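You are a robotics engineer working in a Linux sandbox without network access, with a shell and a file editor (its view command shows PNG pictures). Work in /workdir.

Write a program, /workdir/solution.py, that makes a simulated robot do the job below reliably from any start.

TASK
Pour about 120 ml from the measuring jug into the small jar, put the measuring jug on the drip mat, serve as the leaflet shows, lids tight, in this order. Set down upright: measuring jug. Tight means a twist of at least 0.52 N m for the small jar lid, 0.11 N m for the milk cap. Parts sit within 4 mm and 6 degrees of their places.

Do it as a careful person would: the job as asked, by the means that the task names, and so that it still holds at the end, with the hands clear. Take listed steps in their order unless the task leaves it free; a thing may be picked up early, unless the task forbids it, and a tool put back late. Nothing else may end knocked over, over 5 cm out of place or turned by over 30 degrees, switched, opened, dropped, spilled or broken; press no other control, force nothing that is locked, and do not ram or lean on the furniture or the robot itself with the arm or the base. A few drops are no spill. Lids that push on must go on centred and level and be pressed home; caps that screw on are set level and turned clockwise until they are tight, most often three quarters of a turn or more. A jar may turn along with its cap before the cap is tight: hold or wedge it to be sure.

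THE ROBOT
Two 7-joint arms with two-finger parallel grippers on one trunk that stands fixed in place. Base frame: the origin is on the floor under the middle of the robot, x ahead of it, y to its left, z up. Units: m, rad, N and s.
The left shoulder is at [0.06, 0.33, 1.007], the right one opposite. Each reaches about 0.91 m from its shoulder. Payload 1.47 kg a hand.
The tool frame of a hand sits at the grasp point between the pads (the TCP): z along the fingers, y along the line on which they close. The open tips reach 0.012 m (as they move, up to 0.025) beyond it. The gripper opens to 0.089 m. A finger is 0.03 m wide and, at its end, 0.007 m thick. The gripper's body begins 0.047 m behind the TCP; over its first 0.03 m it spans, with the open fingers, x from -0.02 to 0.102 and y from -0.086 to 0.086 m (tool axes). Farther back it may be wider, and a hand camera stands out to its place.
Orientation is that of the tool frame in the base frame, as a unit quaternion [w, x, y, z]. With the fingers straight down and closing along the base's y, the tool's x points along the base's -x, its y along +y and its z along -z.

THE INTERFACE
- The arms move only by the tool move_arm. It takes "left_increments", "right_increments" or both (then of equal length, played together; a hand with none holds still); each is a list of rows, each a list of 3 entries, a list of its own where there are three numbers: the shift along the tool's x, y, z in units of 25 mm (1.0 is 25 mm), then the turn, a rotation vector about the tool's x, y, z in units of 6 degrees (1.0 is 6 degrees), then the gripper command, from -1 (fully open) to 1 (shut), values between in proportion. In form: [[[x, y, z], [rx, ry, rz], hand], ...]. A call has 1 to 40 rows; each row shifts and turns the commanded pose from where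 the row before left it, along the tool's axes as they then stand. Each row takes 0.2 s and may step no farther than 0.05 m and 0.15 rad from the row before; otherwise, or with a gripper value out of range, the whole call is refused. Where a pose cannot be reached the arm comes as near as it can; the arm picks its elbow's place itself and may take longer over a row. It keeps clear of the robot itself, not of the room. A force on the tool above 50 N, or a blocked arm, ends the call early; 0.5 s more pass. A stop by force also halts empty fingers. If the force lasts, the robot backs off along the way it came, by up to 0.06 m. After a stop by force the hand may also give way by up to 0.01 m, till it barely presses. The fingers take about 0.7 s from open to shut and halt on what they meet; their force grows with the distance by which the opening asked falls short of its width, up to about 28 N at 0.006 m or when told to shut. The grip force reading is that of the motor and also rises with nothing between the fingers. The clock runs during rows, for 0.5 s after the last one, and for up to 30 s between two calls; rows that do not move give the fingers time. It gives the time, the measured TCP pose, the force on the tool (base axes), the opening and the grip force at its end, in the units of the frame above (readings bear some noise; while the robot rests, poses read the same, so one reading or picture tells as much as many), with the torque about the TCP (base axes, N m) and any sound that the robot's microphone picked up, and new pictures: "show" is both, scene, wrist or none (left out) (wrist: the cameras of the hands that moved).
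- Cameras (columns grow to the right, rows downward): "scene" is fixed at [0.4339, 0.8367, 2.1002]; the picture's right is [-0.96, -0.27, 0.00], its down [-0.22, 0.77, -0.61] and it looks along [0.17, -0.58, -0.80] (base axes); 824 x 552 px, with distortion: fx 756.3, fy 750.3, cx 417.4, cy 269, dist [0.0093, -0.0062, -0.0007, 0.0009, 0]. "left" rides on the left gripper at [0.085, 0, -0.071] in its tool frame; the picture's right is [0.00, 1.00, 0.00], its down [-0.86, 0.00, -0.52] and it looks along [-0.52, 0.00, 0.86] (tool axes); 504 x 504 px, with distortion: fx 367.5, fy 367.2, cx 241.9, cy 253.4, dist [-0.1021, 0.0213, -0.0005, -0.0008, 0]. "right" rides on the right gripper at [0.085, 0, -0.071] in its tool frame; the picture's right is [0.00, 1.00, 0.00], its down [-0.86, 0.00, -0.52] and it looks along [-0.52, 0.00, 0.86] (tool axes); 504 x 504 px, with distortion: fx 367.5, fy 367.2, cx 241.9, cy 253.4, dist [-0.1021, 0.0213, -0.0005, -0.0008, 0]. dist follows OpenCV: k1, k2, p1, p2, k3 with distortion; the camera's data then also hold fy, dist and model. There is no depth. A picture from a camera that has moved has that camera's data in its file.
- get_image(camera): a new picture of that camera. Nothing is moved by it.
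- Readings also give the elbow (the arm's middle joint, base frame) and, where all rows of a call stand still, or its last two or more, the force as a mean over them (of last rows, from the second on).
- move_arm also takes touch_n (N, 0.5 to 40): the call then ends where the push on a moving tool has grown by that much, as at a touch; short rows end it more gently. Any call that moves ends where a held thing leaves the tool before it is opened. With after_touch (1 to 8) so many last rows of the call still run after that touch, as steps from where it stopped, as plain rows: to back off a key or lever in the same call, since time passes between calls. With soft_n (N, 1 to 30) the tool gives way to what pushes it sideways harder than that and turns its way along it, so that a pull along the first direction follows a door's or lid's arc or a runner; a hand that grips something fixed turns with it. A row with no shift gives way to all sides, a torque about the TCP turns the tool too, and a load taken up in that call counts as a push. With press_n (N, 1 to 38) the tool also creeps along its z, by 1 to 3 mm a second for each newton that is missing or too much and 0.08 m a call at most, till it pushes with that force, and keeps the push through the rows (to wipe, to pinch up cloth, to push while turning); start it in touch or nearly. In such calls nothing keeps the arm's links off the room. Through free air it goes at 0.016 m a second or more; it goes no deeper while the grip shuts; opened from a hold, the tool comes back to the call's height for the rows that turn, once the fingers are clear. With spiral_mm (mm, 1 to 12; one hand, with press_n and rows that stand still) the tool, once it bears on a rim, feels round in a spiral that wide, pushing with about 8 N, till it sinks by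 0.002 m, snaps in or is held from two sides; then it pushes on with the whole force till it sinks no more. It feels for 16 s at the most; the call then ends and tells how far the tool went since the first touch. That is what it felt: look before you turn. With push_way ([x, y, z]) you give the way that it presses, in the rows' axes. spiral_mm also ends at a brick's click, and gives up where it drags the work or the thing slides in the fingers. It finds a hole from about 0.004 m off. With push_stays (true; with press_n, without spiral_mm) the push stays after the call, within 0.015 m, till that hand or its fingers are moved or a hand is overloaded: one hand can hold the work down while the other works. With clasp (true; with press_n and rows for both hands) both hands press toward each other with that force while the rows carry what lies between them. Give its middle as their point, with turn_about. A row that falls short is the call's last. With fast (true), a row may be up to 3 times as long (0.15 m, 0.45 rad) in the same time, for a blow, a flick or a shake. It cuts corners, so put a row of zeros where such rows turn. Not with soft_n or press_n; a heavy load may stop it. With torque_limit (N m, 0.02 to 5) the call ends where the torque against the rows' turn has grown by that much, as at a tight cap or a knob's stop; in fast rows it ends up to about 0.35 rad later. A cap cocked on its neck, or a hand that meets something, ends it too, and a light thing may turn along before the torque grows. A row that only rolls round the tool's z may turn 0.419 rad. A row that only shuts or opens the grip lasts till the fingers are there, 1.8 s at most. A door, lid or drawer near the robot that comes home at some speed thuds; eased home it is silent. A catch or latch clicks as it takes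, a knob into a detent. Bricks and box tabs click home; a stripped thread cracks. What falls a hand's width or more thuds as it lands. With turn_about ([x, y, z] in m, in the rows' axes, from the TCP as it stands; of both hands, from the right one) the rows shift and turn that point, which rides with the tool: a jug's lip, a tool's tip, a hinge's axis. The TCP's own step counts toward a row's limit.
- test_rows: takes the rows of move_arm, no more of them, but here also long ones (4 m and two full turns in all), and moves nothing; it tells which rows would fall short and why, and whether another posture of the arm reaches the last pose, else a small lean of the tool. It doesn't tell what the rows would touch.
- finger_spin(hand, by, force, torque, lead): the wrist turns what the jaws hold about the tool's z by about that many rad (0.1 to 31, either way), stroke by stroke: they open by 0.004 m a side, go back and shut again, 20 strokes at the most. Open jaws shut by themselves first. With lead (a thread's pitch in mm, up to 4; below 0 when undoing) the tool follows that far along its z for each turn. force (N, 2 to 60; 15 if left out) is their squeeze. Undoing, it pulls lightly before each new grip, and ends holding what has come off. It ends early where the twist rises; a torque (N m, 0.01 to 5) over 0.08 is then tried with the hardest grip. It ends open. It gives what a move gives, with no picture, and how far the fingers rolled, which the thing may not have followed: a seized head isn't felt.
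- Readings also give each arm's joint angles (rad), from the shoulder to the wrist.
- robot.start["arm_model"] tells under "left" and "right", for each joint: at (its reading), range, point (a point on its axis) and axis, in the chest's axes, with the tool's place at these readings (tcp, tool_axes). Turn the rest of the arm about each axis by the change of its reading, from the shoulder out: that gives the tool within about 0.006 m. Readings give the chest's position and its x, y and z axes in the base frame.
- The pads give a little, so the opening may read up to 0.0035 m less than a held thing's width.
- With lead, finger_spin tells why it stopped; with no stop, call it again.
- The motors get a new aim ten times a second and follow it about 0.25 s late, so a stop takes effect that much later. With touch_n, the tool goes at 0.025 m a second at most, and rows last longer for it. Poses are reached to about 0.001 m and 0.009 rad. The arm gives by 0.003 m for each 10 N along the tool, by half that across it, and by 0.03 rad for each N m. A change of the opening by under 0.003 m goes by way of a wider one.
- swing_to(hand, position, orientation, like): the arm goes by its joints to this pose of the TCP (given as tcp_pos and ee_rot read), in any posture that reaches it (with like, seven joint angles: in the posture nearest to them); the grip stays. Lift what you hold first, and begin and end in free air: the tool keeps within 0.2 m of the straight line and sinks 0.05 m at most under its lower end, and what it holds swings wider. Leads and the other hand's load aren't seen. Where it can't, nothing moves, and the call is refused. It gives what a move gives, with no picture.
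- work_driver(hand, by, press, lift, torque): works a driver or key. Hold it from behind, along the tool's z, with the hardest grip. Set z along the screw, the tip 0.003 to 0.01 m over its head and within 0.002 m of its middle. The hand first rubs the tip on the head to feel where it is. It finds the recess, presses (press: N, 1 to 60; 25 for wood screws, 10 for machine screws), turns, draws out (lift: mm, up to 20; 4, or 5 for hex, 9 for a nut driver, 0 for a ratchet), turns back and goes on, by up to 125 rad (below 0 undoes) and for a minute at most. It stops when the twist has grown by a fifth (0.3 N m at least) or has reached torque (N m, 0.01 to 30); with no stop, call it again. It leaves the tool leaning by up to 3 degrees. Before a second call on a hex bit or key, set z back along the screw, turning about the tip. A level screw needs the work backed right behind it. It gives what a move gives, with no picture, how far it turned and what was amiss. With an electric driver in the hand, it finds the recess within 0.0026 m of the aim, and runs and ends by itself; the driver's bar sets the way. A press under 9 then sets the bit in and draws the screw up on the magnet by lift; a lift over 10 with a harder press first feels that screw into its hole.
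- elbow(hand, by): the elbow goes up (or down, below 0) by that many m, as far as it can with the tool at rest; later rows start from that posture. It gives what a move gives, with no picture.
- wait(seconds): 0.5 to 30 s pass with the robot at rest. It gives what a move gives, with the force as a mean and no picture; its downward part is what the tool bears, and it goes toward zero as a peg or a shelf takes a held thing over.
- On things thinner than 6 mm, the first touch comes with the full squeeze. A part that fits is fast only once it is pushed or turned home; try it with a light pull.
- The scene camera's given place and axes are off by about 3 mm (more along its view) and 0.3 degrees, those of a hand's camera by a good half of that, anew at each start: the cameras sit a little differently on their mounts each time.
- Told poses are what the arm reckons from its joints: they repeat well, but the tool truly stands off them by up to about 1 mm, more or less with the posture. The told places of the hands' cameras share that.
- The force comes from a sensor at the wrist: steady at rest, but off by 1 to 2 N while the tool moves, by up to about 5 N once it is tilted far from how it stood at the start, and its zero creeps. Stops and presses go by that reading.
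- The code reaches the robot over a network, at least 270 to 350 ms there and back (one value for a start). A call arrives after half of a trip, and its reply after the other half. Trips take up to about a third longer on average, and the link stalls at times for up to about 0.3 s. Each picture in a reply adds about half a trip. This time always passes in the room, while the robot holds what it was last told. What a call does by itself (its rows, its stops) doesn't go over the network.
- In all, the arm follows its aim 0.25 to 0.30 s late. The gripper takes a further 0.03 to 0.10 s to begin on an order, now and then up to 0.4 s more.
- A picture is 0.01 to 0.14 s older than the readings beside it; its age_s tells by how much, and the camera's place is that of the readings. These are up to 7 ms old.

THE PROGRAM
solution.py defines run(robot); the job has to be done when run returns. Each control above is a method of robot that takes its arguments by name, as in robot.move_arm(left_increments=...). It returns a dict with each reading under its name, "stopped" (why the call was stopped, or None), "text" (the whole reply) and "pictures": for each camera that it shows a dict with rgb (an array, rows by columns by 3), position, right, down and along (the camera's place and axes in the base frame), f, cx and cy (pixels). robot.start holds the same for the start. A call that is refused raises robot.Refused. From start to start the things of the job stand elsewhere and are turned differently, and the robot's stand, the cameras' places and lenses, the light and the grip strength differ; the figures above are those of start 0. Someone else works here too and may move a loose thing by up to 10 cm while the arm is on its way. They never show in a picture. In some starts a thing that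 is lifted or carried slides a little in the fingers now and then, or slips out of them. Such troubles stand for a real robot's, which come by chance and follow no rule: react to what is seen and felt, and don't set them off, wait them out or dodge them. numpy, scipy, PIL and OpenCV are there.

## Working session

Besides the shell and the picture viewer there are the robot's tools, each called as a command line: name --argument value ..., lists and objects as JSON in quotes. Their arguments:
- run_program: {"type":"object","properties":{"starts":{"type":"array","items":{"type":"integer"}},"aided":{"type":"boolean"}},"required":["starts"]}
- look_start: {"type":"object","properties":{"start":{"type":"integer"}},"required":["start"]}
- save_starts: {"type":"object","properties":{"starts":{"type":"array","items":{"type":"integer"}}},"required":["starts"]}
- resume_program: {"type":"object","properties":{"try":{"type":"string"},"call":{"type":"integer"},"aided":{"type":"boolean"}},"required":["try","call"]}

Start 0 reads:
time_s: 0.0
left_tcp_pos: [0.3077, 0.0897, 1.2541]
left_ee_rot: [0.0, 0.0, 1.0, -0.001]
left_force: [0.0, 0.0, 0.0]
left_moment: [0.0, 0.0, 0.0]
left_width: 0.0888
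left_grasp_force: 0.1
left_joint angles: [0.731, -0.251, 0.028, 1.449, 0.009, 1.943, -2.379]
left_elbow: [0.0429, 0.3431, 1.3037]
right_tcp_pos: [0.2858, -0.1446, 1.3082]
right_ee_rot: [0.0, 0.0, 1.0, 0.0]
right_force: [0.0, 0.0, 0.0]
right_moment: [0.0, 0.0, 0.0]
right_width: 0.0888
right_grasp_force: 0.1
right_joint angles: [0.733, -0.274, -0.031, 1.269, -0.009, 2.147, -2.443]
right_elbow: [0.04, -0.3509, 1.3031]
chest position: [0.0003, 0.0, 1.0071]
chest axes: [[1.0, 0.0, 0.0], [0.0, 1.0, 0.0], [0.0, 0.0, 1.0]]
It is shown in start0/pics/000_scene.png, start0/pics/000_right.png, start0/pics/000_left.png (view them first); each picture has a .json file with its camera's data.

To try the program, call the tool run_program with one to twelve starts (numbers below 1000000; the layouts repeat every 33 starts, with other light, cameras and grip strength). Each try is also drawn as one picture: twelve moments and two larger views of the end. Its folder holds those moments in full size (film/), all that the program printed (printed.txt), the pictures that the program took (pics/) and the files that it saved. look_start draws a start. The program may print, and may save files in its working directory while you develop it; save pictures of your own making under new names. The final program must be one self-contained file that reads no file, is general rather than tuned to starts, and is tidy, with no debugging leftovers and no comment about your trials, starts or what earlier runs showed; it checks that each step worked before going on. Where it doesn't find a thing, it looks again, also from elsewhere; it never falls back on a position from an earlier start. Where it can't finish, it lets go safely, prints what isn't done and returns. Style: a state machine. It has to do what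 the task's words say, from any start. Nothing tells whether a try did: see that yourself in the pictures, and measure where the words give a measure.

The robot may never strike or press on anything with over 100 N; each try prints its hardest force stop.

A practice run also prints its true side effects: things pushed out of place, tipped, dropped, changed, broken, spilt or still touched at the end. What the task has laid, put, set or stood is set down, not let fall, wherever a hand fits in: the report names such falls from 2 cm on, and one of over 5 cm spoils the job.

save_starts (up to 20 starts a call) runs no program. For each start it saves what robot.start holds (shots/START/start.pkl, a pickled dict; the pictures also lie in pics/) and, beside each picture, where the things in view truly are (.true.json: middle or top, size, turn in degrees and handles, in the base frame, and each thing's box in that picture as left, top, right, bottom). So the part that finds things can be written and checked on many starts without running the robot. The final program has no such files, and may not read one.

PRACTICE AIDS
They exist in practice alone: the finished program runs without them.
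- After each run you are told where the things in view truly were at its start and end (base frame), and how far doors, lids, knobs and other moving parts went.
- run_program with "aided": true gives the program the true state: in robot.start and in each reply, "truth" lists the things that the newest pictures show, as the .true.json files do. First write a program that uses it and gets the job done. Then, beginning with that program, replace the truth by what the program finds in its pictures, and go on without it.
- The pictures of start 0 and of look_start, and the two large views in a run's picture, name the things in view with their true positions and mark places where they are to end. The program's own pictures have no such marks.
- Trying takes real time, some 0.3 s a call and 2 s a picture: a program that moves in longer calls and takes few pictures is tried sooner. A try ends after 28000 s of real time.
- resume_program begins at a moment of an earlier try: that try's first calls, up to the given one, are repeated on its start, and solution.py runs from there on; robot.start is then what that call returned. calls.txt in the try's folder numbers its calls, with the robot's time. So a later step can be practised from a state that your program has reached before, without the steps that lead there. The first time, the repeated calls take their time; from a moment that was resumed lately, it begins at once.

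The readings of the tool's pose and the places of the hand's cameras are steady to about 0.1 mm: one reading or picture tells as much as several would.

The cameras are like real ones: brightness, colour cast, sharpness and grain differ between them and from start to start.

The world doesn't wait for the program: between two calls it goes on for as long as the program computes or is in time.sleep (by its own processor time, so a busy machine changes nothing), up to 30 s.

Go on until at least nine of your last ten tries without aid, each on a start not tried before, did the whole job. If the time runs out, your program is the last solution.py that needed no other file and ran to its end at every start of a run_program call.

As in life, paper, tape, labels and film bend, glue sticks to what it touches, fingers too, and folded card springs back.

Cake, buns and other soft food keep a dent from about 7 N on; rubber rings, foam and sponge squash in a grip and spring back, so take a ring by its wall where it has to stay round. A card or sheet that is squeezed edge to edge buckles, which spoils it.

```bash
cd /workdir && ls -laR . | head -50 && cat start0/pics/*.json; nproc; python3 -c "import cv2, scipy, numpy; print(cv2.__version__, scipy.__version__, numpy.__version__)"
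```

```text
.:
total 16
drwxr-xr-x  4 agent agent 4096 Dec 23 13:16 .
drwxr-xr-x 22 root  root  4096 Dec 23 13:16 ..
drwxr-xr-x  2 agent agent 4096 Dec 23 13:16 pics
drwxr-xr-x  3 agent agent 4096 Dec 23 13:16 start0

./pics:
total 8
drwxr-xr-x 2 agent agent 4096 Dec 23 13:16 .
drwxr-xr-x 4 agent agent 4096 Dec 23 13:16 ..

./start0:
total 12
drwxr-xr-x 3 agent agent 4096 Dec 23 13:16 .
drwxr-xr-x 4 agent agent 4096 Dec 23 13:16 ..
drwxr-xr-x 2 agent agent 4096 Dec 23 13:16 pics

./start0/pics:
total 1244
drwxr-xr-x 2 agent agent   4096 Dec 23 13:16 .
drwxr-xr-x 3 agent agent   4096 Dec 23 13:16 ..
-rw-r--r-- 1 agent agent    274 Jan  1  1970 000_left.json
-rw-r--r-- 1 agent agent 351596 Jan  1  1970 000_left.png
-rw-r--r-- 1 agent agent    278 Jan  1  1970 000_right.json
-rw-r--r-- 1 agent agent 329318 Jan  1  1970 000_right.png
-rw-r--r-- 1 agent agent    275 Jan  1  1970 000_scene.json
-rw-r--r-- 1 agent agent 567420 Jan  1  1970 000_scene.png
{"position": [0.2227, 0.0897, 1.3243], "right": [-0.001, 1.0, -0.0023], "down": [0.8567, 0.002, 0.5159], "along": [0.5159, -0.0014, -0.8567], "f": 367.5, "cx": 241.9, "cy": 253.4, "fy": 367.2, "dist": [-0.1021, 0.0213, -0.0005, -0.0008, 0], "model": "radial", "age_s": 0.04}{"position": [0.2001, -0.1458, 1.3788], "right": [-0.0001, 1.0, -0.0003], "down": [0.8563, 0.0002, 0.5164], "along": [0.5164, -0.0003, -0.8563], "f": 367.5, "cx": 241.9, "cy": 253.4, "fy": 367.2, "dist": [-0.1021, 0.0213, -0.0005, -0.0008, 0], "model": "radial", "age_s": 0.033}{"position": [0.4339, 0.8367, 2.1002], "right": [-0.9621, -0.2727, 0.0], "down": [-0.217, 0.7658, -0.6053], "along": [0.165, -0.5824, -0.796], "f": 756.3, "cx": 417.4, "cy": 269.0, "fy": 750.3, "dist": [0.0093, -0.0062, -0.0007, 0.0009, 0], "model": "radial", "age_s": 0.072}2
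4.12.0 1.16.1 2.3.5
```

View /workdir/start0/pics/000_scene.png

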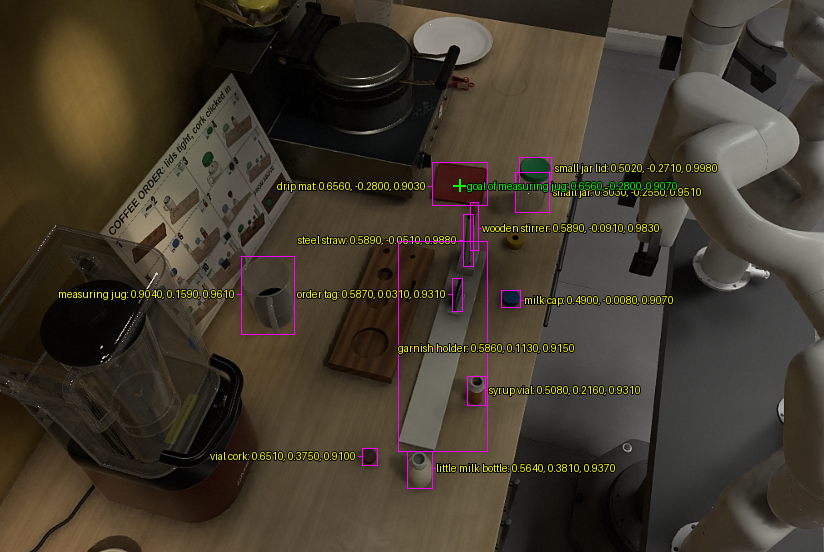

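View /workdir/start0/pics/000_right.png

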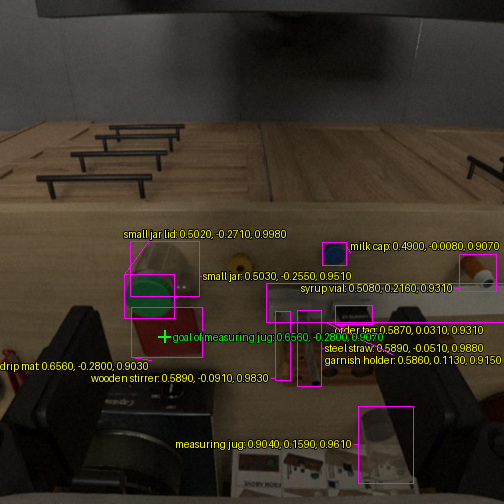

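View /workdir/start0/pics/000_left.png

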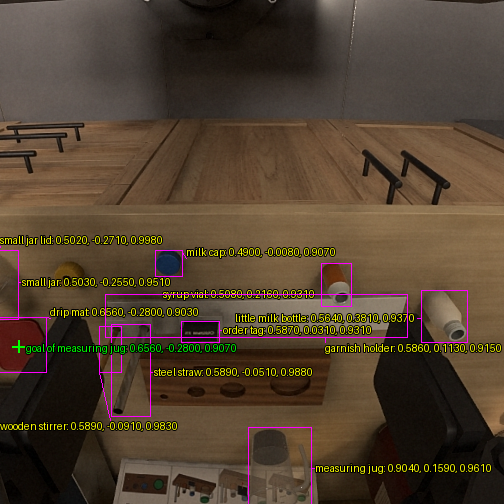

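save_starts --starts '[0,1,2,3,4,5,6,7,8,9,10,11,12,13,14,15,16,17,18,19]'

```text
shots/0: start.pkl, pics/000_scene.true.json, pics/000_right.true.json, pics/000_left.true.json
shots/1: start.pkl, pics/000_scene.true.json, pics/000_right.true.json, pics/000_left.true.json
shots/2: start.pkl, pics/000_scene.true.json, pics/000_right.true.json, pics/000_left.true.json
shots/3: start.pkl, pics/000_scene.true.json, pics/000_right.true.json, pics/000_left.true.json
shots/4: start.pkl, pics/000_scene.true.json, pics/000_right.true.json, pics/000_left.true.json
shots/5: start.pkl, pics/000_scene.true.json, pics/000_right.true.json, pics/000_left.true.json
shots/6: start.pkl, pics/000_scene.true.json, pics/000_right.true.json, pics/000_left.true.json
shots/7: start.pkl, pics/000_scene.true.json, pics/000_right.true.json, pics/000_left.true.json
shots/8: start.pkl, pics/000_scene.true.json, pics/000_right.true.json, pics/000_left.true.json
shots/9: start.pkl, pics/000_scene.true.json, pics/000_right.true.json, pics/000_left.true.json
shots/10: start.pkl, pics/000_scene.true.json, pics/000_right.true.json, pics/000_left.true.json
shots/11: start.pkl, pics/000_scene.true.json, pics/000_right.true.json, pics/000_left.true.json
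shots/12: start.pkl, pics/000_scene.true.json, pics/000_right.true.json, pics/000_left.true.json
shots/13: start.pkl, pics/000_scene.true.json, pics/000_right.true.json, pics/000_left.true.json
shots/14: start.pkl, pics/000_scene.true.json, pics/000_right.true.json, pics/000_left.true.json
shots/15: start.pkl, pics/000_scene.true.json, pics/000_right.true.json, pics/000_left.true.json
shots/16: start.pkl, pics/000_scene.true.json, pics/000_right.true.json, pics/000_left.true.json
shots/17: start.pkl, pics/000_scene.true.json, pics/000_right.true.json, pics/000_left.true.json
shots/18: start.pkl, pics/000_scene.true.json, pics/000_right.true.json, pics/000_left.true.json
shots/19: start.pkl, pics/000_scene.true.json, pics/000_right.true.json, pics/000_left.true.json
```

save_starts --starts '[20,21,22,23,24,25,26,27,28,29,30,31,32]'

```text
shots/20: start.pkl, pics/000_scene.true.json, pics/000_right.true.json, pics/000_left.true.json
shots/21: start.pkl, pics/000_scene.true.json, pics/000_right.true.json, pics/000_left.true.json
shots/22: start.pkl, pics/000_scene.true.json, pics/000_right.true.json, pics/000_left.true.json
shots/23: start.pkl, pics/000_scene.true.json, pics/000_right.true.json, pics/000_left.true.json
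shots/24: start.pkl, pics/000_scene.true.json, pics/000_right.true.json, pics/000_left.true.json
shots/25: start.pkl, pics/000_scene.true.json, pics/000_right.true.json, pics/000_left.true.json
shots/26: start.pkl, pics/000_scene.true.json, pics/000_right.true.json, pics/000_left.true.json
shots/27: start.pkl, pics/000_scene.true.json, pics/000_right.true.json, pics/000_left.true.json
shots/28: start.pkl, pics/000_scene.true.json, pics/000_right.true.json, pics/000_left.true.json
shots/29: start.pkl, pics/000_scene.true.json, pics/000_right.true.json, pics/000_left.true.json
shots/30: start.pkl, pics/000_scene.true.json, pics/000_right.true.json, pics/000_left.true.json
shots/31: start.pkl, pics/000_scene.true.json, pics/000_right.true.json, pics/000_left.true.json
shots/32: start.pkl, pics/000_scene.true.json, pics/000_right.true.json, pics/000_left.true.json
```

```bash
cd /workdir && ls shots/0 shots/0/pics; python3 -c "
import json,pickle
d=json.load(open('shots/0/pics/000_scene.true.json'))
print(json.dumps(d)[:6000])
s=pickle.load(open('shots/0/start.pkl','rb'))
for k,v in s.items():
    if k=='pictures':
        for c,p in v.items(): print(c,{a:(b if a!='rgb' else b.shape) for a,b in p.items()})
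    else: print(k,v)
"
```

```text
shots/0:
pics
start.pkl

shots/0/pics:
000_left.json
000_left.png
000_left.true.json
000_right.json
000_right.png
000_right.true.json
000_scene.json
000_scene.png
000_scene.true.json
{"time_s": 0.0, "things": [{"name": "measuring jug", "centre": [0.904, 0.159, 0.961], "size": [0.117, 0.085, 0.122], "yaw": 118.0, "tilt": 0, "foot_top_z": [0.9, 1.022], "handles": [[0.879, 0.205, 0.974]], "box": [241, 256, 294, 334]}, {"name": "small jar", "centre": [0.503, -0.255, 0.951], "size": [0.095, 0.064, 0.102], "yaw": 87.0, "tilt": 0, "foot_top_z": [0.9, 1.002], "handles": [[0.505, -0.215, 0.953]], "box": [515, 172, 549, 212]}, {"name": "drip mat", "centre": [0.656, -0.28, 0.903], "size": [0.11, 0.11, 0.007], "yaw": 95.0, "tilt": 0, "foot_top_z": [0.9, 0.907], "box": [432, 162, 487, 205]}, {"name": "little milk bottle", "centre": [0.564, 0.381, 0.937], "size": [0.04, 0.04, 0.074], "yaw": -133.0, "tilt": 0, "foot_top_z": [0.9, 0.974], "box": [407, 451, 432, 488]}, {"name": "syrup vial", "centre": [0.508, 0.216, 0.931], "size": [0.028, 0.028, 0.062], "yaw": 93.0, "tilt": 0, "foot_top_z": [0.9, 0.962], "box": [467, 376, 485, 405]}, {"name": "steel straw", "centre": [0.589, -0.051, 0.988], "size": [0.012, 0.012, 0.16], "yaw": -89.0, "tilt": 0, "foot_top_z": [0.908, 1.068], "box": [463, 214, 473, 266]}, {"name": "wooden stirrer", "centre": [0.589, -0.091, 0.983], "size": [0.014, 0.014, 0.15], "yaw": -89.0, "tilt": 0, "foot_top_z": [0.908, 1.058], "box": [470, 202, 478, 250]}, {"name": "order tag", "centre": [0.587, 0.031, 0.931], "size": [0.05, 0.005, 0.046], "yaw": -89.0, "tilt": 0, "foot_top_z": [0.908, 0.954], "box": [452, 278, 462, 311]}, {"name": "small jar lid", "centre": [0.502, -0.271, 0.998], "size": [0.064, 0.064, 0.014], "yaw": 87.0, "tilt":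 0, "foot_top_z": [0.991, 1.005], "box": [519, 157, 551, 183]}, {"name": "milk cap", "centre": [0.49, -0.008, 0.907], "size": [0.034, 0.034, 0.014], "yaw": 10.0, "tilt": 0, "foot_top_z": [0.9, 0.914], "box": [501, 290, 520, 307]}, {"name": "vial cork", "centre": [0.651, 0.375, 0.91], "size": [0.024, 0.024, 0.021], "yaw": -94.0, "tilt": 0, "foot_top_z": [0.9, 0.921], "box": [362, 448, 377, 465]}, {"name": "garnish holder", "centre": [0.586, 0.113, 0.915], "size": [0.44, 0.064, 0.03], "yaw": -89.0, "tilt": 0, "foot_top_z": [0.9, 0.93], "box": [398, 241, 487, 451]}]}
stopped None
text time_s: 0.0
left_tcp_pos: [0.3077, 0.0897, 1.2541]
left_ee_rot: [0.0, 0.0, 1.0, -0.001]
left_force: [0.0, 0.0, 0.0]
left_moment: [0.0, 0.0, 0.0]
left_width: 0.0888
left_grasp_force: 0.1
left_joint angles: [0.731, -0.251, 0.028, 1.449, 0.009, 1.943, -2.379]
left_elbow: [0.0429, 0.3431, 1.3037]
right_tcp_pos: [0.2858, -0.1446, 1.3082]
right_ee_rot: [0.0, 0.0, 1.0, 0.0]
right_force: [0.0, 0.0, 0.0]
right_moment: [0.0, 0.0, 0.0]
right_width: 0.0888
right_grasp_force: 0.1
right_joint angles: [0.733, -0.274, -0.031, 1.269, -0.009, 2.147, -2.443]
right_elbow: [0.04, -0.3509, 1.3031]
chest position: [0.0003, 0.0, 1.0071]
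chest axes: [[1.0, 0.0, 0.0], [0.0, 1.0, 0.0], [0.0, 0.0, 1.0]]
time_s 0.0
left_tcp_pos [0.3077, 0.0897, 1.2541]
left_ee_rot [0.0, 0.0, 1.0, -0.001]
left_force [0.0, 0.0, 0.0]
left_moment [0.0, 0.0, 0.0]
left_width 0.0888
left_grasp_force 0.1
left_joint angles [0.731, -0.251, 0.028, 1.449, 0.009, 1.943, -2.379]
left_elbow [0.0429, 0.3431, 1.3037]
right_tcp_pos [0.2858, -0.1446, 1.3082]
right_ee_rot [0.0, 0.0, 1.0, 0.0]
right_force [0.0, 0.0, 0.0]
right_moment [0.0, 0.0, 0.0]
right_width 0.0888
right_grasp_force 0.1
right_joint angles [0.733, -0.274, -0.031, 1.269, -0.009, 2.147, -2.443]
right_elbow [0.04, -0.3509, 1.3031]
chest position [0.0003, 0.0, 1.0071]
chest axes [[1.0, 0.0, 0.0], [0.0, 1.0, 0.0], [0.0, 0.0, 1.0]]
scene {'position': array([0.4339, 0.8367, 2.1002]), 'right': array([-0.9621, -0.2727,  0.    ]), 'down': array([-0.217 ,  0.7658, -0.6053]), 'along': array([ 0.165 , -0.5824, -0.796 ]), 'f': 756.3, 'cx': 417.4, 'cy': 269.0, 'fy': 750.3, 'dist': array([ 0.0093, -0.0062, -0.0007,  0.0009,  0.    ]), 'model': 'radial', 'age_s': 0.072, 'rgb': (552, 824, 3)}
right {'position': array([ 0.2001, -0.1458,  1.3788]), 'right': array([-1.e-04,  1.e+00, -3.e-04]), 'down': array([8.563e-01, 2.000e-04, 5.164e-01]), 'along': array([ 5.164e-01, -3.000e-04, -8.563e-01]), 'f': 367.5, 'cx': 241.9, 'cy': 253.4, 'fy': 367.2, 'dist': array([-0.1021,  0.0213, -0.0005, -0.0008,  0.    ]), 'model': 'radial', 'age_s': 0.033, 'rgb': (504, 504, 3)}
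left {'position': array([0.2227, 0.0897, 1.3243]), 'right': array([-0.001 ,  1.    , -0.0023]), 'down': array([0.8567, 0.002 , 0.5159]), 'along': array([ 0.5159, -0.0014, -0.8567]), 'f': 367.5, 'cx': 241.9, 'cy': 253.4, 'fy': 367.2, 'dist': array([-0.1021,  0.0213, -0.0005, -0.0008,  0.    ]), 'model': 'radial', 'age_s': 0.04, 'rgb': (504, 504, 3)}
arm_model {'left': {'at': [0.73112, -0.25063, 0.0288, 1.4481, 0.00838, 1.94325, -2.37871], 'range': [[-3.05433, 3.05433], [-2.02458, 2.05949], [-3.05433, 3.05433], [-0.05236, 3.15905], [-3.05433, 3.05433], [-1.65806, 3.10669], [-3.05433, 3.05433]], 'point': [[0.06, 0.33, 0.0], [0.06, 0.33, 0.0], [0.0059, 0.3785, 0.2838], [0.0427, 0.3435, 0.2969], [0.2527, 0.1424, 0.4939], [0.2527, 0.1424, 0.4939], [0.3077, 0.0898, 0.397]], 'axis': [[0.0, 0.0, -1.0], [0.6677, 0.7444, 0.0], [0.1846, -0.1656, -0.9688], [0.6882, 0.7255, 0.0071], [-0.6738, 0.6427, -0.3646], [0.6904, 0.7234, -0.0007], [0.0, 0.001, 1.0]], 'slides': [False, False, False, False, False, False, False], 'tcp': [0.3077, 0.0897, 0.2472], 'tool_axes': [[-1.0, -0.0008, 0.0], [-0.0008, 1.0, -0.001], [0.0, -0.001, -1.0]]}, 'right': {'at': [0.73321, -0.27454, -0.03072, 1.26868, -0.0096, 2.14675, -2.44311], 'range': [[-3.05433, 3.05433], [-2.02458, 2.05949], [-3.05433, 3.05433], [-0.05236, 3.15905], [-3.05433, 3.05433], [-1.65806, 3.10669], [-3.05433, 3.05433]], 'point': [[0.06, -0.33, 0.0], [0.06, -0.33, 0.0], [0.001, -0.3832, 0.282], [0.0396, -0.3506, 0.2963], [0.2277, -0.1937, 0.5479], [0.2277, -0.1937, 0.5479], [0.2859, -0.1448, 0.451]], 'axis': [[0.0, 0.0, 1.0], [-0.6692, 0.7431, 0.0], [-0.2015, -0.1814, 0.9625], [-0.6469, 0.7625, 0.0083], [0.6422, 0.5389, 0.5451], [-0.643, 0.7659, 0.0003], [0.0002, 0.0006, -1.0]], 'slides': [False, False, False, False, False, False, False],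 'tcp': [0.286, -0.1447, 0.3012], 'tool_axes': [[-1.0, 0.0001, -0.0002], [0.0001, 1.0, 0.0006], [0.0002, 0.0006, -1.0]]}}
```

View /workdir/shots/0/pics/000_scene.png

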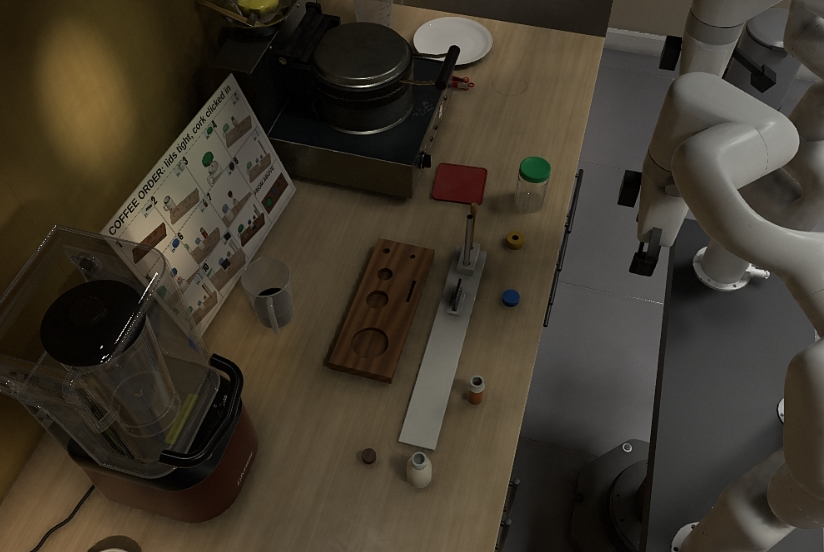

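```bash
cd /workdir && mkdir -p tmp && python3 -c "
import cv2,numpy as np
for m in range(6):
    ims=[cv2.imread(f'shots/{i}/pics/000_scene.png') for i in range(m*6,min(33,m*6+6))]
    print([i.shape for i in ims])
    ims=[cv2.resize(i,(824,552)) for i in ims]
    while len(ims)<6: ims.append(ims[0]*0)
    cv2.imwrite(f'tmp/m{m}.png',np.vstack([np.hstack(ims[i*2:i*2+2]) for i in range(3)]))
"
python3 -c "
import json
for i in range(33):
    T={}
    for c in ['scene','left','right']:
        for t in json.load(open(f'shots/{i}/pics/000_{c}.true.json'))['things']: T[t['name']]=t
    print(i, json.load(open(f'shots/{i}/pics/000_scene.json'))['position'])
    if i<8:
      for n,t in T.items(): print('   ',n,t['centre'],t['size'],t['yaw'],t['tilt'],t['foot_top_z'],t.get('handles'))
"
```

```text
[(552, 824, 3), (552, 824, 3), (552, 824, 3), (552, 824, 3), (552, 824, 3), (552, 824, 3)]
[(552, 824, 3), (552, 824, 3), (552, 824, 3), (552, 824, 3), (552, 824, 3), (552, 824, 3)]
[(552, 824, 3), (552, 824, 3), (552, 824, 3), (552, 824, 3), (552, 824, 3), (552, 824, 3)]
[(552, 824, 3), (552, 824, 3), (552, 824, 3), (552, 824, 3), (552, 824, 3), (552, 824, 3)]
[(552, 824, 3), (552, 824, 3), (552, 824, 3), (552, 824, 3), (552, 824, 3), (552, 824, 3)]
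[(552, 824, 3), (552, 824, 3), (552, 824, 3)]
0 [0.4339, 0.8367, 2.1002]
    measuring jug [0.904, 0.159, 0.961] [0.117, 0.085, 0.122] 118.0 0 [0.9, 1.022] [[0.879, 0.205, 0.974]]
    small jar [0.503, -0.255, 0.951] [0.095, 0.064, 0.102] 87.0 0 [0.9, 1.002] [[0.505, -0.215, 0.953]]
    drip mat [0.656, -0.28, 0.903] [0.11, 0.11, 0.007] 95.0 0 [0.9, 0.907] None
    little milk bottle [0.564, 0.381, 0.937] [0.04, 0.04, 0.074] -133.0 0 [0.9, 0.974] None
    syrup vial [0.508, 0.216, 0.931] [0.028, 0.028, 0.062] 93.0 0 [0.9, 0.962] None
    steel straw [0.589, -0.051, 0.988] [0.012, 0.012, 0.16] -89.0 0 [0.908, 1.068] None
    wooden stirrer [0.589, -0.091, 0.983] [0.014, 0.014, 0.15] -89.0 0 [0.908, 1.058] None
    order tag [0.587, 0.031, 0.931] [0.05, 0.005, 0.046] -89.0 0 [0.908, 0.954] None
    small jar lid [0.502, -0.271, 0.998] [0.064, 0.064, 0.014] 87.0 0 [0.991, 1.005] None
    milk cap [0.49, -0.008, 0.907] [0.034, 0.034, 0.014] 10.0 0 [0.9, 0.914] None
    vial cork [0.651, 0.375, 0.91] [0.024, 0.024, 0.021] -94.0 0 [0.9, 0.921] None
    garnish holder [0.586, 0.113, 0.915] [0.44, 0.064, 0.03] -89.0 0 [0.9, 0.93] None
1 [0.3107, 0.7495, 1.7127]
    measuring jug [0.734, 0.234, 0.961] [0.117, 0.085, 0.122] -81.0 0 [0.9, 1.022] [[0.742, 0.182, 0.974]]
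    small jar [0.514, -0.263, 0.951] [0.095, 0.064, 0.102] 140.0 0 [0.9, 1.002] [[0.484, -0.238, 0.953]]
    drip mat [0.54, -0.045, 0.903] [0.11, 0.11, 0.007] -90.0 0 [0.9, 0.907] None
    little milk bottle [0.339, 0.392, 0.937] [0.04, 0.04, 0.074] -15.0 0 [0.9, 0.974] None
    syrup vial [0.526, 0.443, 0.914] [0.028, 0.028, 0.062] -89.0 90 [0.894, 0.933] None
    steel straw [0.452, 0.088, 0.988] [0.012, 0.012, 0.16] -91.0 0 [0.908, 1.068] None
    wooden stirrer [0.451, 0.048, 0.983] [0.014, 0.014, 0.15] -91.0 0 [0.908, 1.058] None
    order tag [0.454, 0.17, 0.931] [0.05, 0.005, 0.046] -91.0 0 [0.908, 0.954] None
    small jar lid [0.526, -0.273, 0.998] [0.064, 0.064, 0.014] 140.0 0 [0.991, 1.005] None
    milk cap [0.487, 0.378, 0.915] [0.034, 0.034, 0.014] 141.0 0 [0.908, 0.922] None
    vial cork [0.331, 0.328, 0.91] [0.024, 0.024, 0.021] -18.0 0 [0.9, 0.921] None
    pump collar [0.36, -0.05, 0.909] [0.038, 0.038, 0.018] -84.0 0 [0.9, 0.918] None
    garnish holder [0.455, 0.252, 0.915] [0.44, 0.064, 0.03] -91.0 0 [0.9, 0.93] NoneTraceback (most recent call last):
  File "<string>", line 9, in <module>
    for n,t in T.items(): print('   ',n,t['centre'],t['size'],t['yaw'],t['tilt'],t['foot_top_z'],t.get('handles'))
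                                                    ~^^^^^^^^
KeyError: 'size'
```

View /workdir/tmp/m0.png

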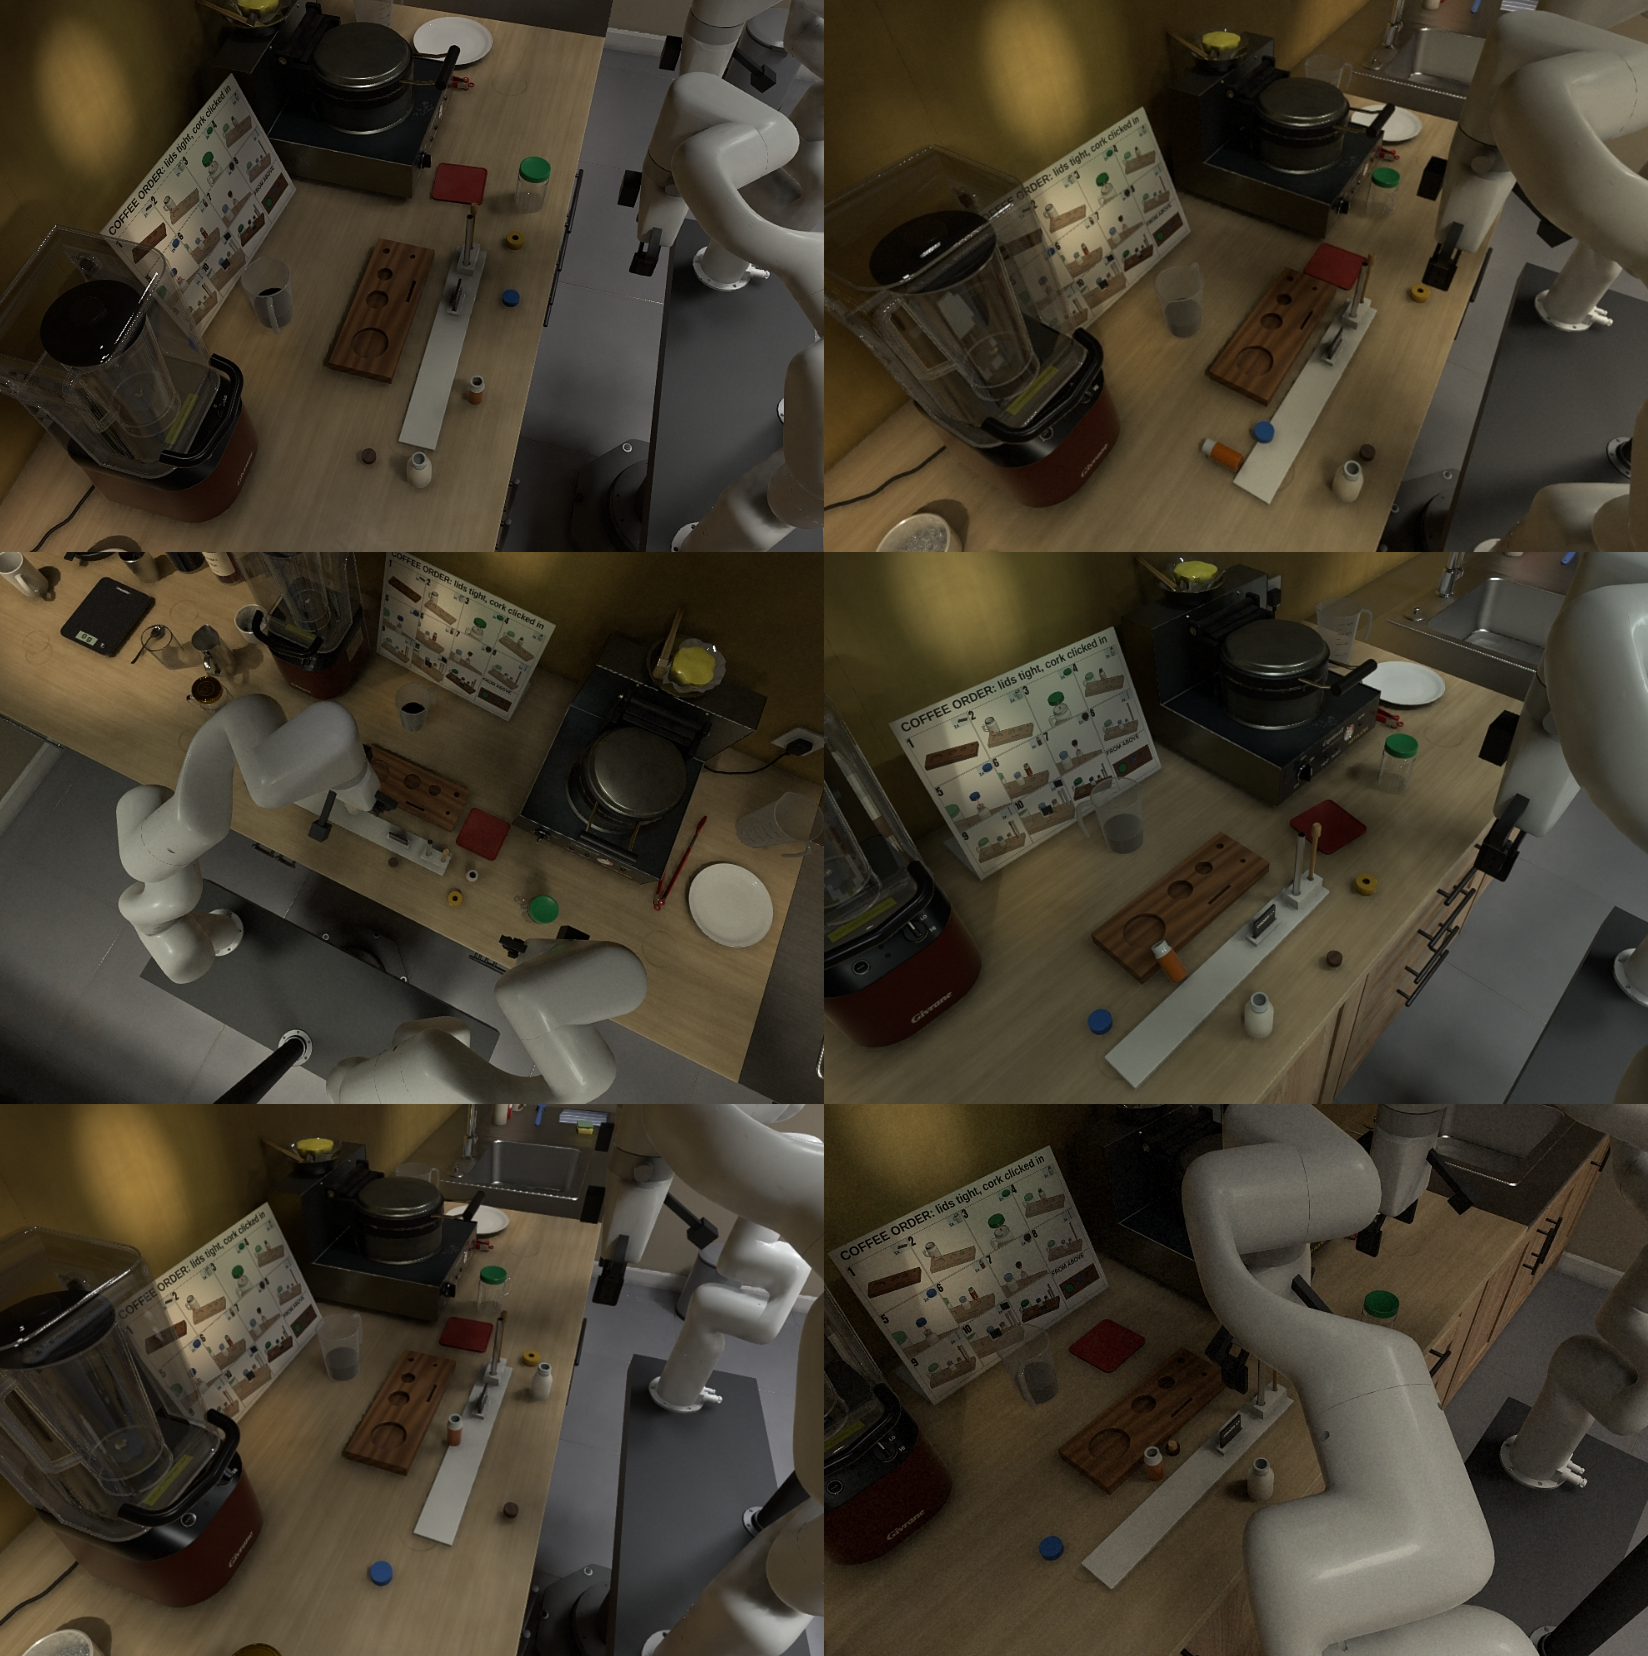

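```bash
cd /workdir && cat > tmp/tr.py <<'E'
import json
def truth(i):
    T={}
    for c in ['scene','left','right']:
        for t in json.load(open(f'/workdir/shots/{i}/pics/000_{c}.true.json'))['things']: T[t['name']]=t
    return T
E
cd tmp; python3 -c "
from tr import *
A=[truth(i) for i in range(33)]
names=sorted({n for T in A for n in T})
for n in names:
    print(n)
    if n in ('steel straw','wooden stirrer','order tag'):
        print(set((t[n]['tilt'],t[n]['centre'][2]) for t in A if n in t)); continue
    c=0
    for i,T in enumerate(A):
        if n in T:
            t=T[n]
            if 'size' in t: print('  ',i,*t['centre'],int(t['yaw']),t['tilt'] or '',end=' |')
            elif c<2: print('  ',i,t); c+=1
    print()
"
```

```text
drip mat
   0 0.656 -0.28 0.903 95  |   1 0.54 -0.045 0.903 -90  |   2 0.59 -0.195 0.903 -90  |   3 0.644 -0.13 0.903 169  |   4 0.566 -0.194 0.903 -177  |   5 0.804 0.049 0.903 94  |   6 0.632 -0.063 0.903 -86  |   7 0.814 -0.042 0.903 -31  |   8 0.69 -0.045 0.903 -90  |   9 0.64 -0.195 0.903 -90  |   10 0.53 -0.13 0.903 72  |   11 0.535 -0.053 0.903 -91  |   12 0.563 -0.194 0.903 89  |   13 0.59 0.005 0.903 -90  |   14 0.69 -0.045 0.903 -90  |   15 0.569 -0.139 0.903 179  |   16 0.575 -0.273 0.903 7  |   17 0.54 0.105 0.903 -90  |   18 0.769 -0.167 0.903 -101  |   19 0.795 0.105 0.903 146  |   20 0.729 -0.024 0.903 179  |   21 0.596 -0.054 0.903 108  |   22 0.526 -0.084 0.903 -2  |   23 0.64 0.005 0.903 -90  |   24 0.625 -0.101 0.903 -90  |   25 0.59 0.005 0.903 -90  |   26 0.59 -0.245 0.903 -90  |   27 0.537 -0.169 0.903 173  |   28 0.68 -0.094 0.903 -89  |   29 0.64 -0.195 0.903 -90  |   30 0.64 -0.045 0.903 -90  |   31 0.568 -0.059 0.903 -175  |   32 0.59 -0.045 0.903 -90  |
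garnish holder
   0 0.586 0.113 0.915 -89  |   1 0.455 0.252 0.915 -91  |   2 0.48 0.07 0.915 -90  |   4 0.475 0.111 0.915 -91  |   5 0.473 0.166 0.915 -90  |   6 0.48 0.213 0.915 -99  |   7 0.493 0.09 0.915 -89  |   8 0.578 0.238 0.915 -90  |   9 0.53 0.07 0.915 -90  |   10 0.48 0.22 0.915 -90  |   11 0.43 0.22 0.915 -90  |   12 0.496 0.117 0.915 -91  |   15 0.499 0.155 0.915 -91  |   16 0.53 0.07 0.915 -90  |   18 0.489 0.043 0.915 -89  |   19 0.497 0.245 0.915 -88  |   20 0.43 0.22 0.915 -90  |   21 0.508 0.265 0.915 -90  |   22 0.48 0.22 0.915 -90  |   24 0.51 0.205 0.915 -92  |   25 0.48 0.27 0.915 -90  |   26 0.48 0.02 0.915 -90  |   27 0.487 0.138 0.915 -89  |   28 0.566 0.167 0.915 -89  |   29 0.53 0.07 0.915 -90  |   30 0.522 0.216 0.915 -88  |   31 0.53 0.27 0.915 -90  |
little milk bottle
   0 0.564 0.381 0.937 -133  |   1 0.339 0.392 0.937 -15  |   2 0.508 0.128 0.945 72  |   3 0.485 0.264 0.937 141  |   4 0.375 -0.057 0.937 -49  |   5 0.379 0.126 0.937 178  |   6 0.547 0.493 0.92 165 90 |   7 0.48 0.389 0.937 -47  |   8 0.571 0.231 0.945 -106  |   9 0.509 0.377 0.937 59  |   10 0.571 0.405 0.937 120  |   11 0.468 0.484 0.937 103  |   12 0.499 0.171 0.945 68  |   13 0.475 0.353 0.945 149  |   14 0.621 0.524 0.937 23  |   15 0.409 0.326 0.937 118  |   16 0.425 0.201 0.937 41  |   17 0.483 0.642 0.937 54  |   18 0.391 0.179 0.92 91 90 |   19 0.423 0.294 0.937 77  |   20 0.354 0.277 0.937 92  |   21 0.423 0.415 0.937 76  |   22 0.391 0.265 0.937 -42  |   23 0.444 0.191 0.937 54  |   24 0.511 0.2 0.945 -11  |   25 0.532 0.61 0.937 165  |   26 0.415 0.098 0.937 -74  |   27 0.475 0.422 0.92 -180 90 |   28 0.467 0.382 0.92 -93 90 |   29 0.439 0.228 0.937 -148  |   30 0.558 0.501 0.92 -13 90 |   31 0.619 0.44 0.937 34  |   32 0.397 0.162 0.937 -128  |
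measuring jug
   0 0.904 0.159 0.961 118  |   1 0.734 0.234 0.961 -81  |   2 0.809 0.095 0.961 -31  |   3 0.912 0.162 0.961 59  |   4 0.778 0.0 0.961 -101  |   5 0.804 0.215 0.961 136  |   6 0.822 0.258 0.961 -67  |   7 0.632 0.32 0.961 -53  |   8 0.894 0.26 0.961 124  |   9 0.819 -0.071 0.961 122  |   10 0.824 0.113 0.961 -165  |   11 0.738 0.017 0.961 126  |   12 0.846 0.107 0.961 92  |   13 0.768 0.106 0.961 -21  |   14 0.913 0.172 0.961 74  |   15 0.817 0.146 0.961 -55  |   16 0.848 -0.113 0.961 2  |   17 0.747 0.256 0.961 -81  |   18 0.792 0.01 0.961 63  |   19 0.802 0.343 0.961 94  |   20 0.72 0.308 0.961 70  |   21 0.884 0.096 0.961 -73  |   22 0.795 0.126 0.961 145  |   23 0.861 0.232 0.961 -6  |   24 0.845 0.1 0.961 40  |   25 0.78 0.071 0.961 102  |   26 0.819 0.018 0.961 -168  |   27 0.782 -0.073 0.961 98  |   28 0.866 -0.005 0.961 30  |   29 0.836 0.029 0.961 -150  |   30 0.827 0.001 0.961 -53  |   31 0.835 0.134 0.961 -161  |   32 0.793 0.3 0.961 -68  |
milk cap
   0 0.49 -0.008 0.907 10  |   1 0.487 0.378 0.915 141  |   3 0.656 0.41 0.907 -143  |   4 0.53 0.409 0.907 96  |   5 0.556 0.396 0.907 56  |   6 0.464 0.342 0.913 -113 26 |   7 0.4 0.019 0.907 153  |   8 0.487 0.36 0.907 -85  |   9 0.446 -0.012 0.907 -78  |   10 0.563 0.543 0.907 -123  |   11 0.45 0.199 0.915 -117  |   12 0.408 -0.09 0.907 73  |   13 0.528 0.551 0.907 -175  |   14 0.497 0.246 0.907 21  |   15 0.43 -0.028 0.907 9  |   16 0.427 -0.021 0.907 162  |   17 0.398 0.473 0.915 -108  |   18 0.374 0.115 0.907 11  |   19 0.527 0.422 0.914 176 27 |   20 0.333 0.37 0.907 -149  |   21 0.527 0.546 0.907 -176  |   22 0.571 0.429 0.907 -18  |   23 0.61 0.468 0.907 91  |   24 0.623 0.355 0.907 -11  |   25 0.56 0.513 0.907 -27  |   26 0.543 0.223 0.907 -45  |   27 0.367 0.349 0.907 -44  |   28 0.623 0.439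 0.907 -69  |   29 0.555 0.273 0.915 81  |   30 0.552 0.247 0.915 54  |   31 0.447 0.511 0.907 -59  |   32 0.507 0.473 0.907 95  |
order tag
{(0, 0.931)}
pump collar
   1 0.36 -0.05 0.909 -84  |   2 0.41 -0.2 0.909 -84  |   3 0.51 -0.05 0.909 -84  |   4 0.41 -0.15 0.909 -84  |   5 0.41 -0.1 0.909 -84  |   6 0.46 -0.05 0.909 -84  |   7 0.41 -0.15 0.909 -84  |   8 0.51 -0.05 0.909 -84  |   9 0.46 -0.2 0.909 -84  |   10 0.41 -0.05 0.909 -84  |   11 0.36 -0.05 0.909 -84  |   12 0.41 -0.15 0.909 -84  |   13 0.41 0.0 0.909 -84  |   14 0.51 -0.05 0.909 -84  |   15 0.41 -0.1 0.909 -84  |   16 0.46 -0.2 0.909 -84  |   17 0.36 0.1 0.909 -84  |   18 0.41 -0.2 0.909 -84  |   19 0.41 0.0 0.909 -84  |   20 0.36 -0.05 0.909 -84  |   21 0.46 0.0 0.909 -84  |   22 0.41 -0.05 0.909 -84  |   23 0.46 0.0 0.909 -84  |   24 0.46 -0.1 0.909 -84  |   25 0.41 0.0 0.909 -84  |   27 0.41 -0.15 0.909 -84  |   28 0.51 -0.1 0.909 -84  |   29 0.46 -0.2 0.909 -84  |   30 0.46 -0.05 0.909 -84  |   31 0.46 0.0 0.909 -84  |   32 0.41 -0.05 0.909 -84  |
serving board
   1 0.565 0.18 0.913 -90  |   2 0.615 0.03 0.913 -90  |   5 0.615 0.13 0.913 -90  |   11 0.565 0.18 0.913 -90  |   20 0.565 0.18 0.913 -90  |   22 0.615 0.18 0.913 -90  |
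small jar
   0 0.503 -0.255 0.951 87  |   1 0.514 -0.263 0.951 140  |   2 0.468 -0.368 0.951 87  |   3 0.619 -0.337 0.951 -88  |   4 0.531 -0.326 0.951 -134  |   5 0.417 -0.288 0.951 -53  |   6 0.461 -0.141 0.951 154  |   7 0.457 -0.282 0.951 13  |   8 0.53 -0.272 0.951 -51  |   9 0.524 -0.311 0.951 98  |   10 0.511 -0.285 0.951 177  |   11 0.369 -0.162 0.951 -6  |   12 0.511 -0.333 0.951 170  |   13 0.516 -0.192 0.951 -31  |   14 0.566 -0.253 0.951 114  |   15 0.446 -0.304 0.951 119  |   16 0.611 -0.428 0.951 -148  |   17 0.483 -0.204 0.951 -49  |   18 0.506 -0.302 0.951 172  |   19 0.53 -0.207 0.951 155  |   20 0.516 -0.111 0.951 -20  |   21 0.526 -0.278 0.951 -138  |   22 0.519 -0.228 0.951 -103  |   23 0.58 -0.146 0.951 -90  |   24 0.543 -0.307 0.951 135  |   25 0.392 -0.19 0.951 -108  |   26 0.427 -0.386 0.951 -180  |   27 0.461 -0.342 0.951 -150  |   28 0.483 -0.196 0.951 -159  |   29 0.533 -0.338 0.951 123  |   30 0.624 -0.277 0.951 73  |   31 0.534 -0.215 0.951 98  |   32 0.513 -0.269 0.951 -144  |
small jar lid
   0 0.502 -0.271 0.998 87  |   1 0.526 -0.273 0.998 140  |   2 0.467 -0.384 0.998 87  |   3 0.618 -0.321 0.998 -88  |   4 0.542 -0.315 0.998 -134  |   5 0.408 -0.276 0.998 -53  |   6 0.475 -0.148 0.998 154  |   7 0.442 -0.286 0.998 13  |   8 0.52 -0.26 0.998 -51  |   9 0.527 -0.326 0.998 98  |   10 0.526 -0.286 0.998 177  |   11 0.353 -0.16 0.998 -6  |   12 0.527 -0.336 0.998 170  |   13 0.502 -0.184 0.998 -31  |   14 0.572 -0.267 0.998 114  |   15 0.454 -0.317 0.998 119  |   16 0.624 -0.42 0.998 -148  |   17 0.473 -0.192 0.998 -49  |   18 0.521 -0.304 0.998 172  |   19 0.545 -0.213 0.998 155  |   20 0.502 -0.106 0.998 -20  |   21 0.538 -0.268 0.998 -138  |   22 0.523 -0.213 0.998 -103  |   23 0.58 -0.13 0.998 -90  |   24 0.554 -0.318 0.998 135  |   25 0.397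 -0.175 0.998 -108  |   26 0.442 -0.386 0.998 -180  |   27 0.475 -0.334 0.998 -150  |   28 0.498 -0.191 0.998 -159  |   29 0.542 -0.351 0.998 123  |   30 0.619 -0.292 0.998 73  |   31 0.536 -0.231 0.998 98  |   32 0.526 -0.259 0.998 -144  |
steel straw
{(0, 0.988)}
syrup vial
   0 0.508 0.216 0.931 93  |   1 0.526 0.443 0.914 -89 90 |   2 0.474 -0.212 0.931 -53  |   3 0.642 0.285 0.931 -157 46 |   4 0.502 0.13 0.939 -73  |   5 0.528 0.206 0.931 -90  |   6 0.401 0.178 0.914 81 90 |   7 0.421 -0.063 0.931 -48  |   8 0.586 0.444 0.939 -114  |   9 0.61 0.325 0.931 150  |   10 0.469 0.404 0.939 86  |   11 0.442 -0.088 0.914 -86 90 |   12 0.407 0.05 0.931 -24  |   13 0.509 0.241 0.939 -93  |   14 0.512 0.173 0.914 -90 90 |   15 0.408 0.199 0.931 -154  |   16 0.525 0.188 0.939 -132  |   17 0.309 0.402 0.931 -17  |   18 0.57 0.297 0.931 -156  |   19 0.376 0.353 0.931 24  |   20 0.496 0.489 0.931 169  |   21 0.527 0.271 0.939 -77  |   22 0.541 0.072 0.93 45 48 |   23 0.556 0.577 0.931 170  |   24 0.4 0.017 0.931 -88  |   25 0.368 0.346 0.931 -179  |   26 0.523 0.303 0.931 109  |   27 0.413 0.16 0.914 88 90 |   28 0.631 0.135 0.931 90  |   29 0.457 -0.038 0.931 54  |   30 0.478 0.509 0.931 29  |   31 0.528 0.438 0.939 13  |   32 0.436 0.487 0.931 48  |
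vial cork
   0 0.651 0.375 0.91 -94  |   1 0.331 0.328 0.91 -18  |   2 0.422 -0.026 0.91 122  |   3 0.463 0.11 0.91 -97  |   4 0.372 0.244 0.91 -58  |   5 0.538 0.154 0.91 11 180 |   6 0.569 0.071 0.91 170  |   7 0.422 0.182 0.91 -161  |   8 0.675 0.452 0.91 -174  |   9 0.617 0.22 0.91 -122  |   10 0.392 0.408 0.91 24  |   11 0.32 0.134 0.91 -176  |   12 0.487 0.384 0.91 34  |   13 0.412 0.138 0.91 53  |   14 0.5 0.399 0.91 -81  |   15 0.397 0.112 0.91 -26  |   16 0.572 -0.034 0.91 45  |   17 0.325 0.35 0.91 -78  |   18 0.406 -0.112 0.91 111  |   19 0.426 0.156 0.91 143 180 |   20 0.315 0.153 0.91 49  |   21 0.408 0.18 0.91 -82  |   22 0.526 0.135 0.91 159  |   23 0.403 0.329 0.91 76  |   24 0.571 0.054 0.91 169  |   25 0.475 0.445 0.918 -157  |   26 0.382 -0.141 0.91 84  |   27 0.517 0.099 0.918 -83  |   28 0.582 0.26 0.918 -76  |   29 0.575 0.042 0.91 47  |   30 0.446 0.377 0.91 125  |   31 0.553 0.527 0.91 116  |   32 0.377 0.263 0.91 -159  |
waffle heat dial
   1 {'name': 'waffle heat dial', 'centre': [0.582, -0.169, 0.964], 'handles': [[0.576, -0.169, 0.964]], 'moves': 'turns', 'axis': [1.0, 0.0, 0.0], 'pivot': [0.589, -0.169, 0.964], 'now': 0.0, 'shut_open': [0.0, 210.0], 'box': [164, 327, 193, 356]}
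   2 {'name': 'waffle heat dial', 'centre': [0.632, -0.319, 0.964], 'handles': [[0.626, -0.319, 0.964]], 'moves': 'turns', 'axis': [1.0, 0.0, 0.0], 'pivot': [0.639, -0.319, 0.964], 'now': 0.0, 'shut_open': [0.0, 210.0], 'box': [253, 334, 282, 364]}

waffle iron lid
   11 {'name': 'waffle iron lid', 'centre': [0.761, -0.268, 1.127], 'handles': [[0.563, -0.268, 1.136]], 'moves': 'turns', 'axis': [0.0, 1.0, 0.0], 'pivot': [0.876, -0.268, 1.157], 'now': -0.0, 'shut_open': [0.0, 86.0], 'box': [73, 414, 258, 519]}

wooden stirrer
{(0, 0.983)}
```

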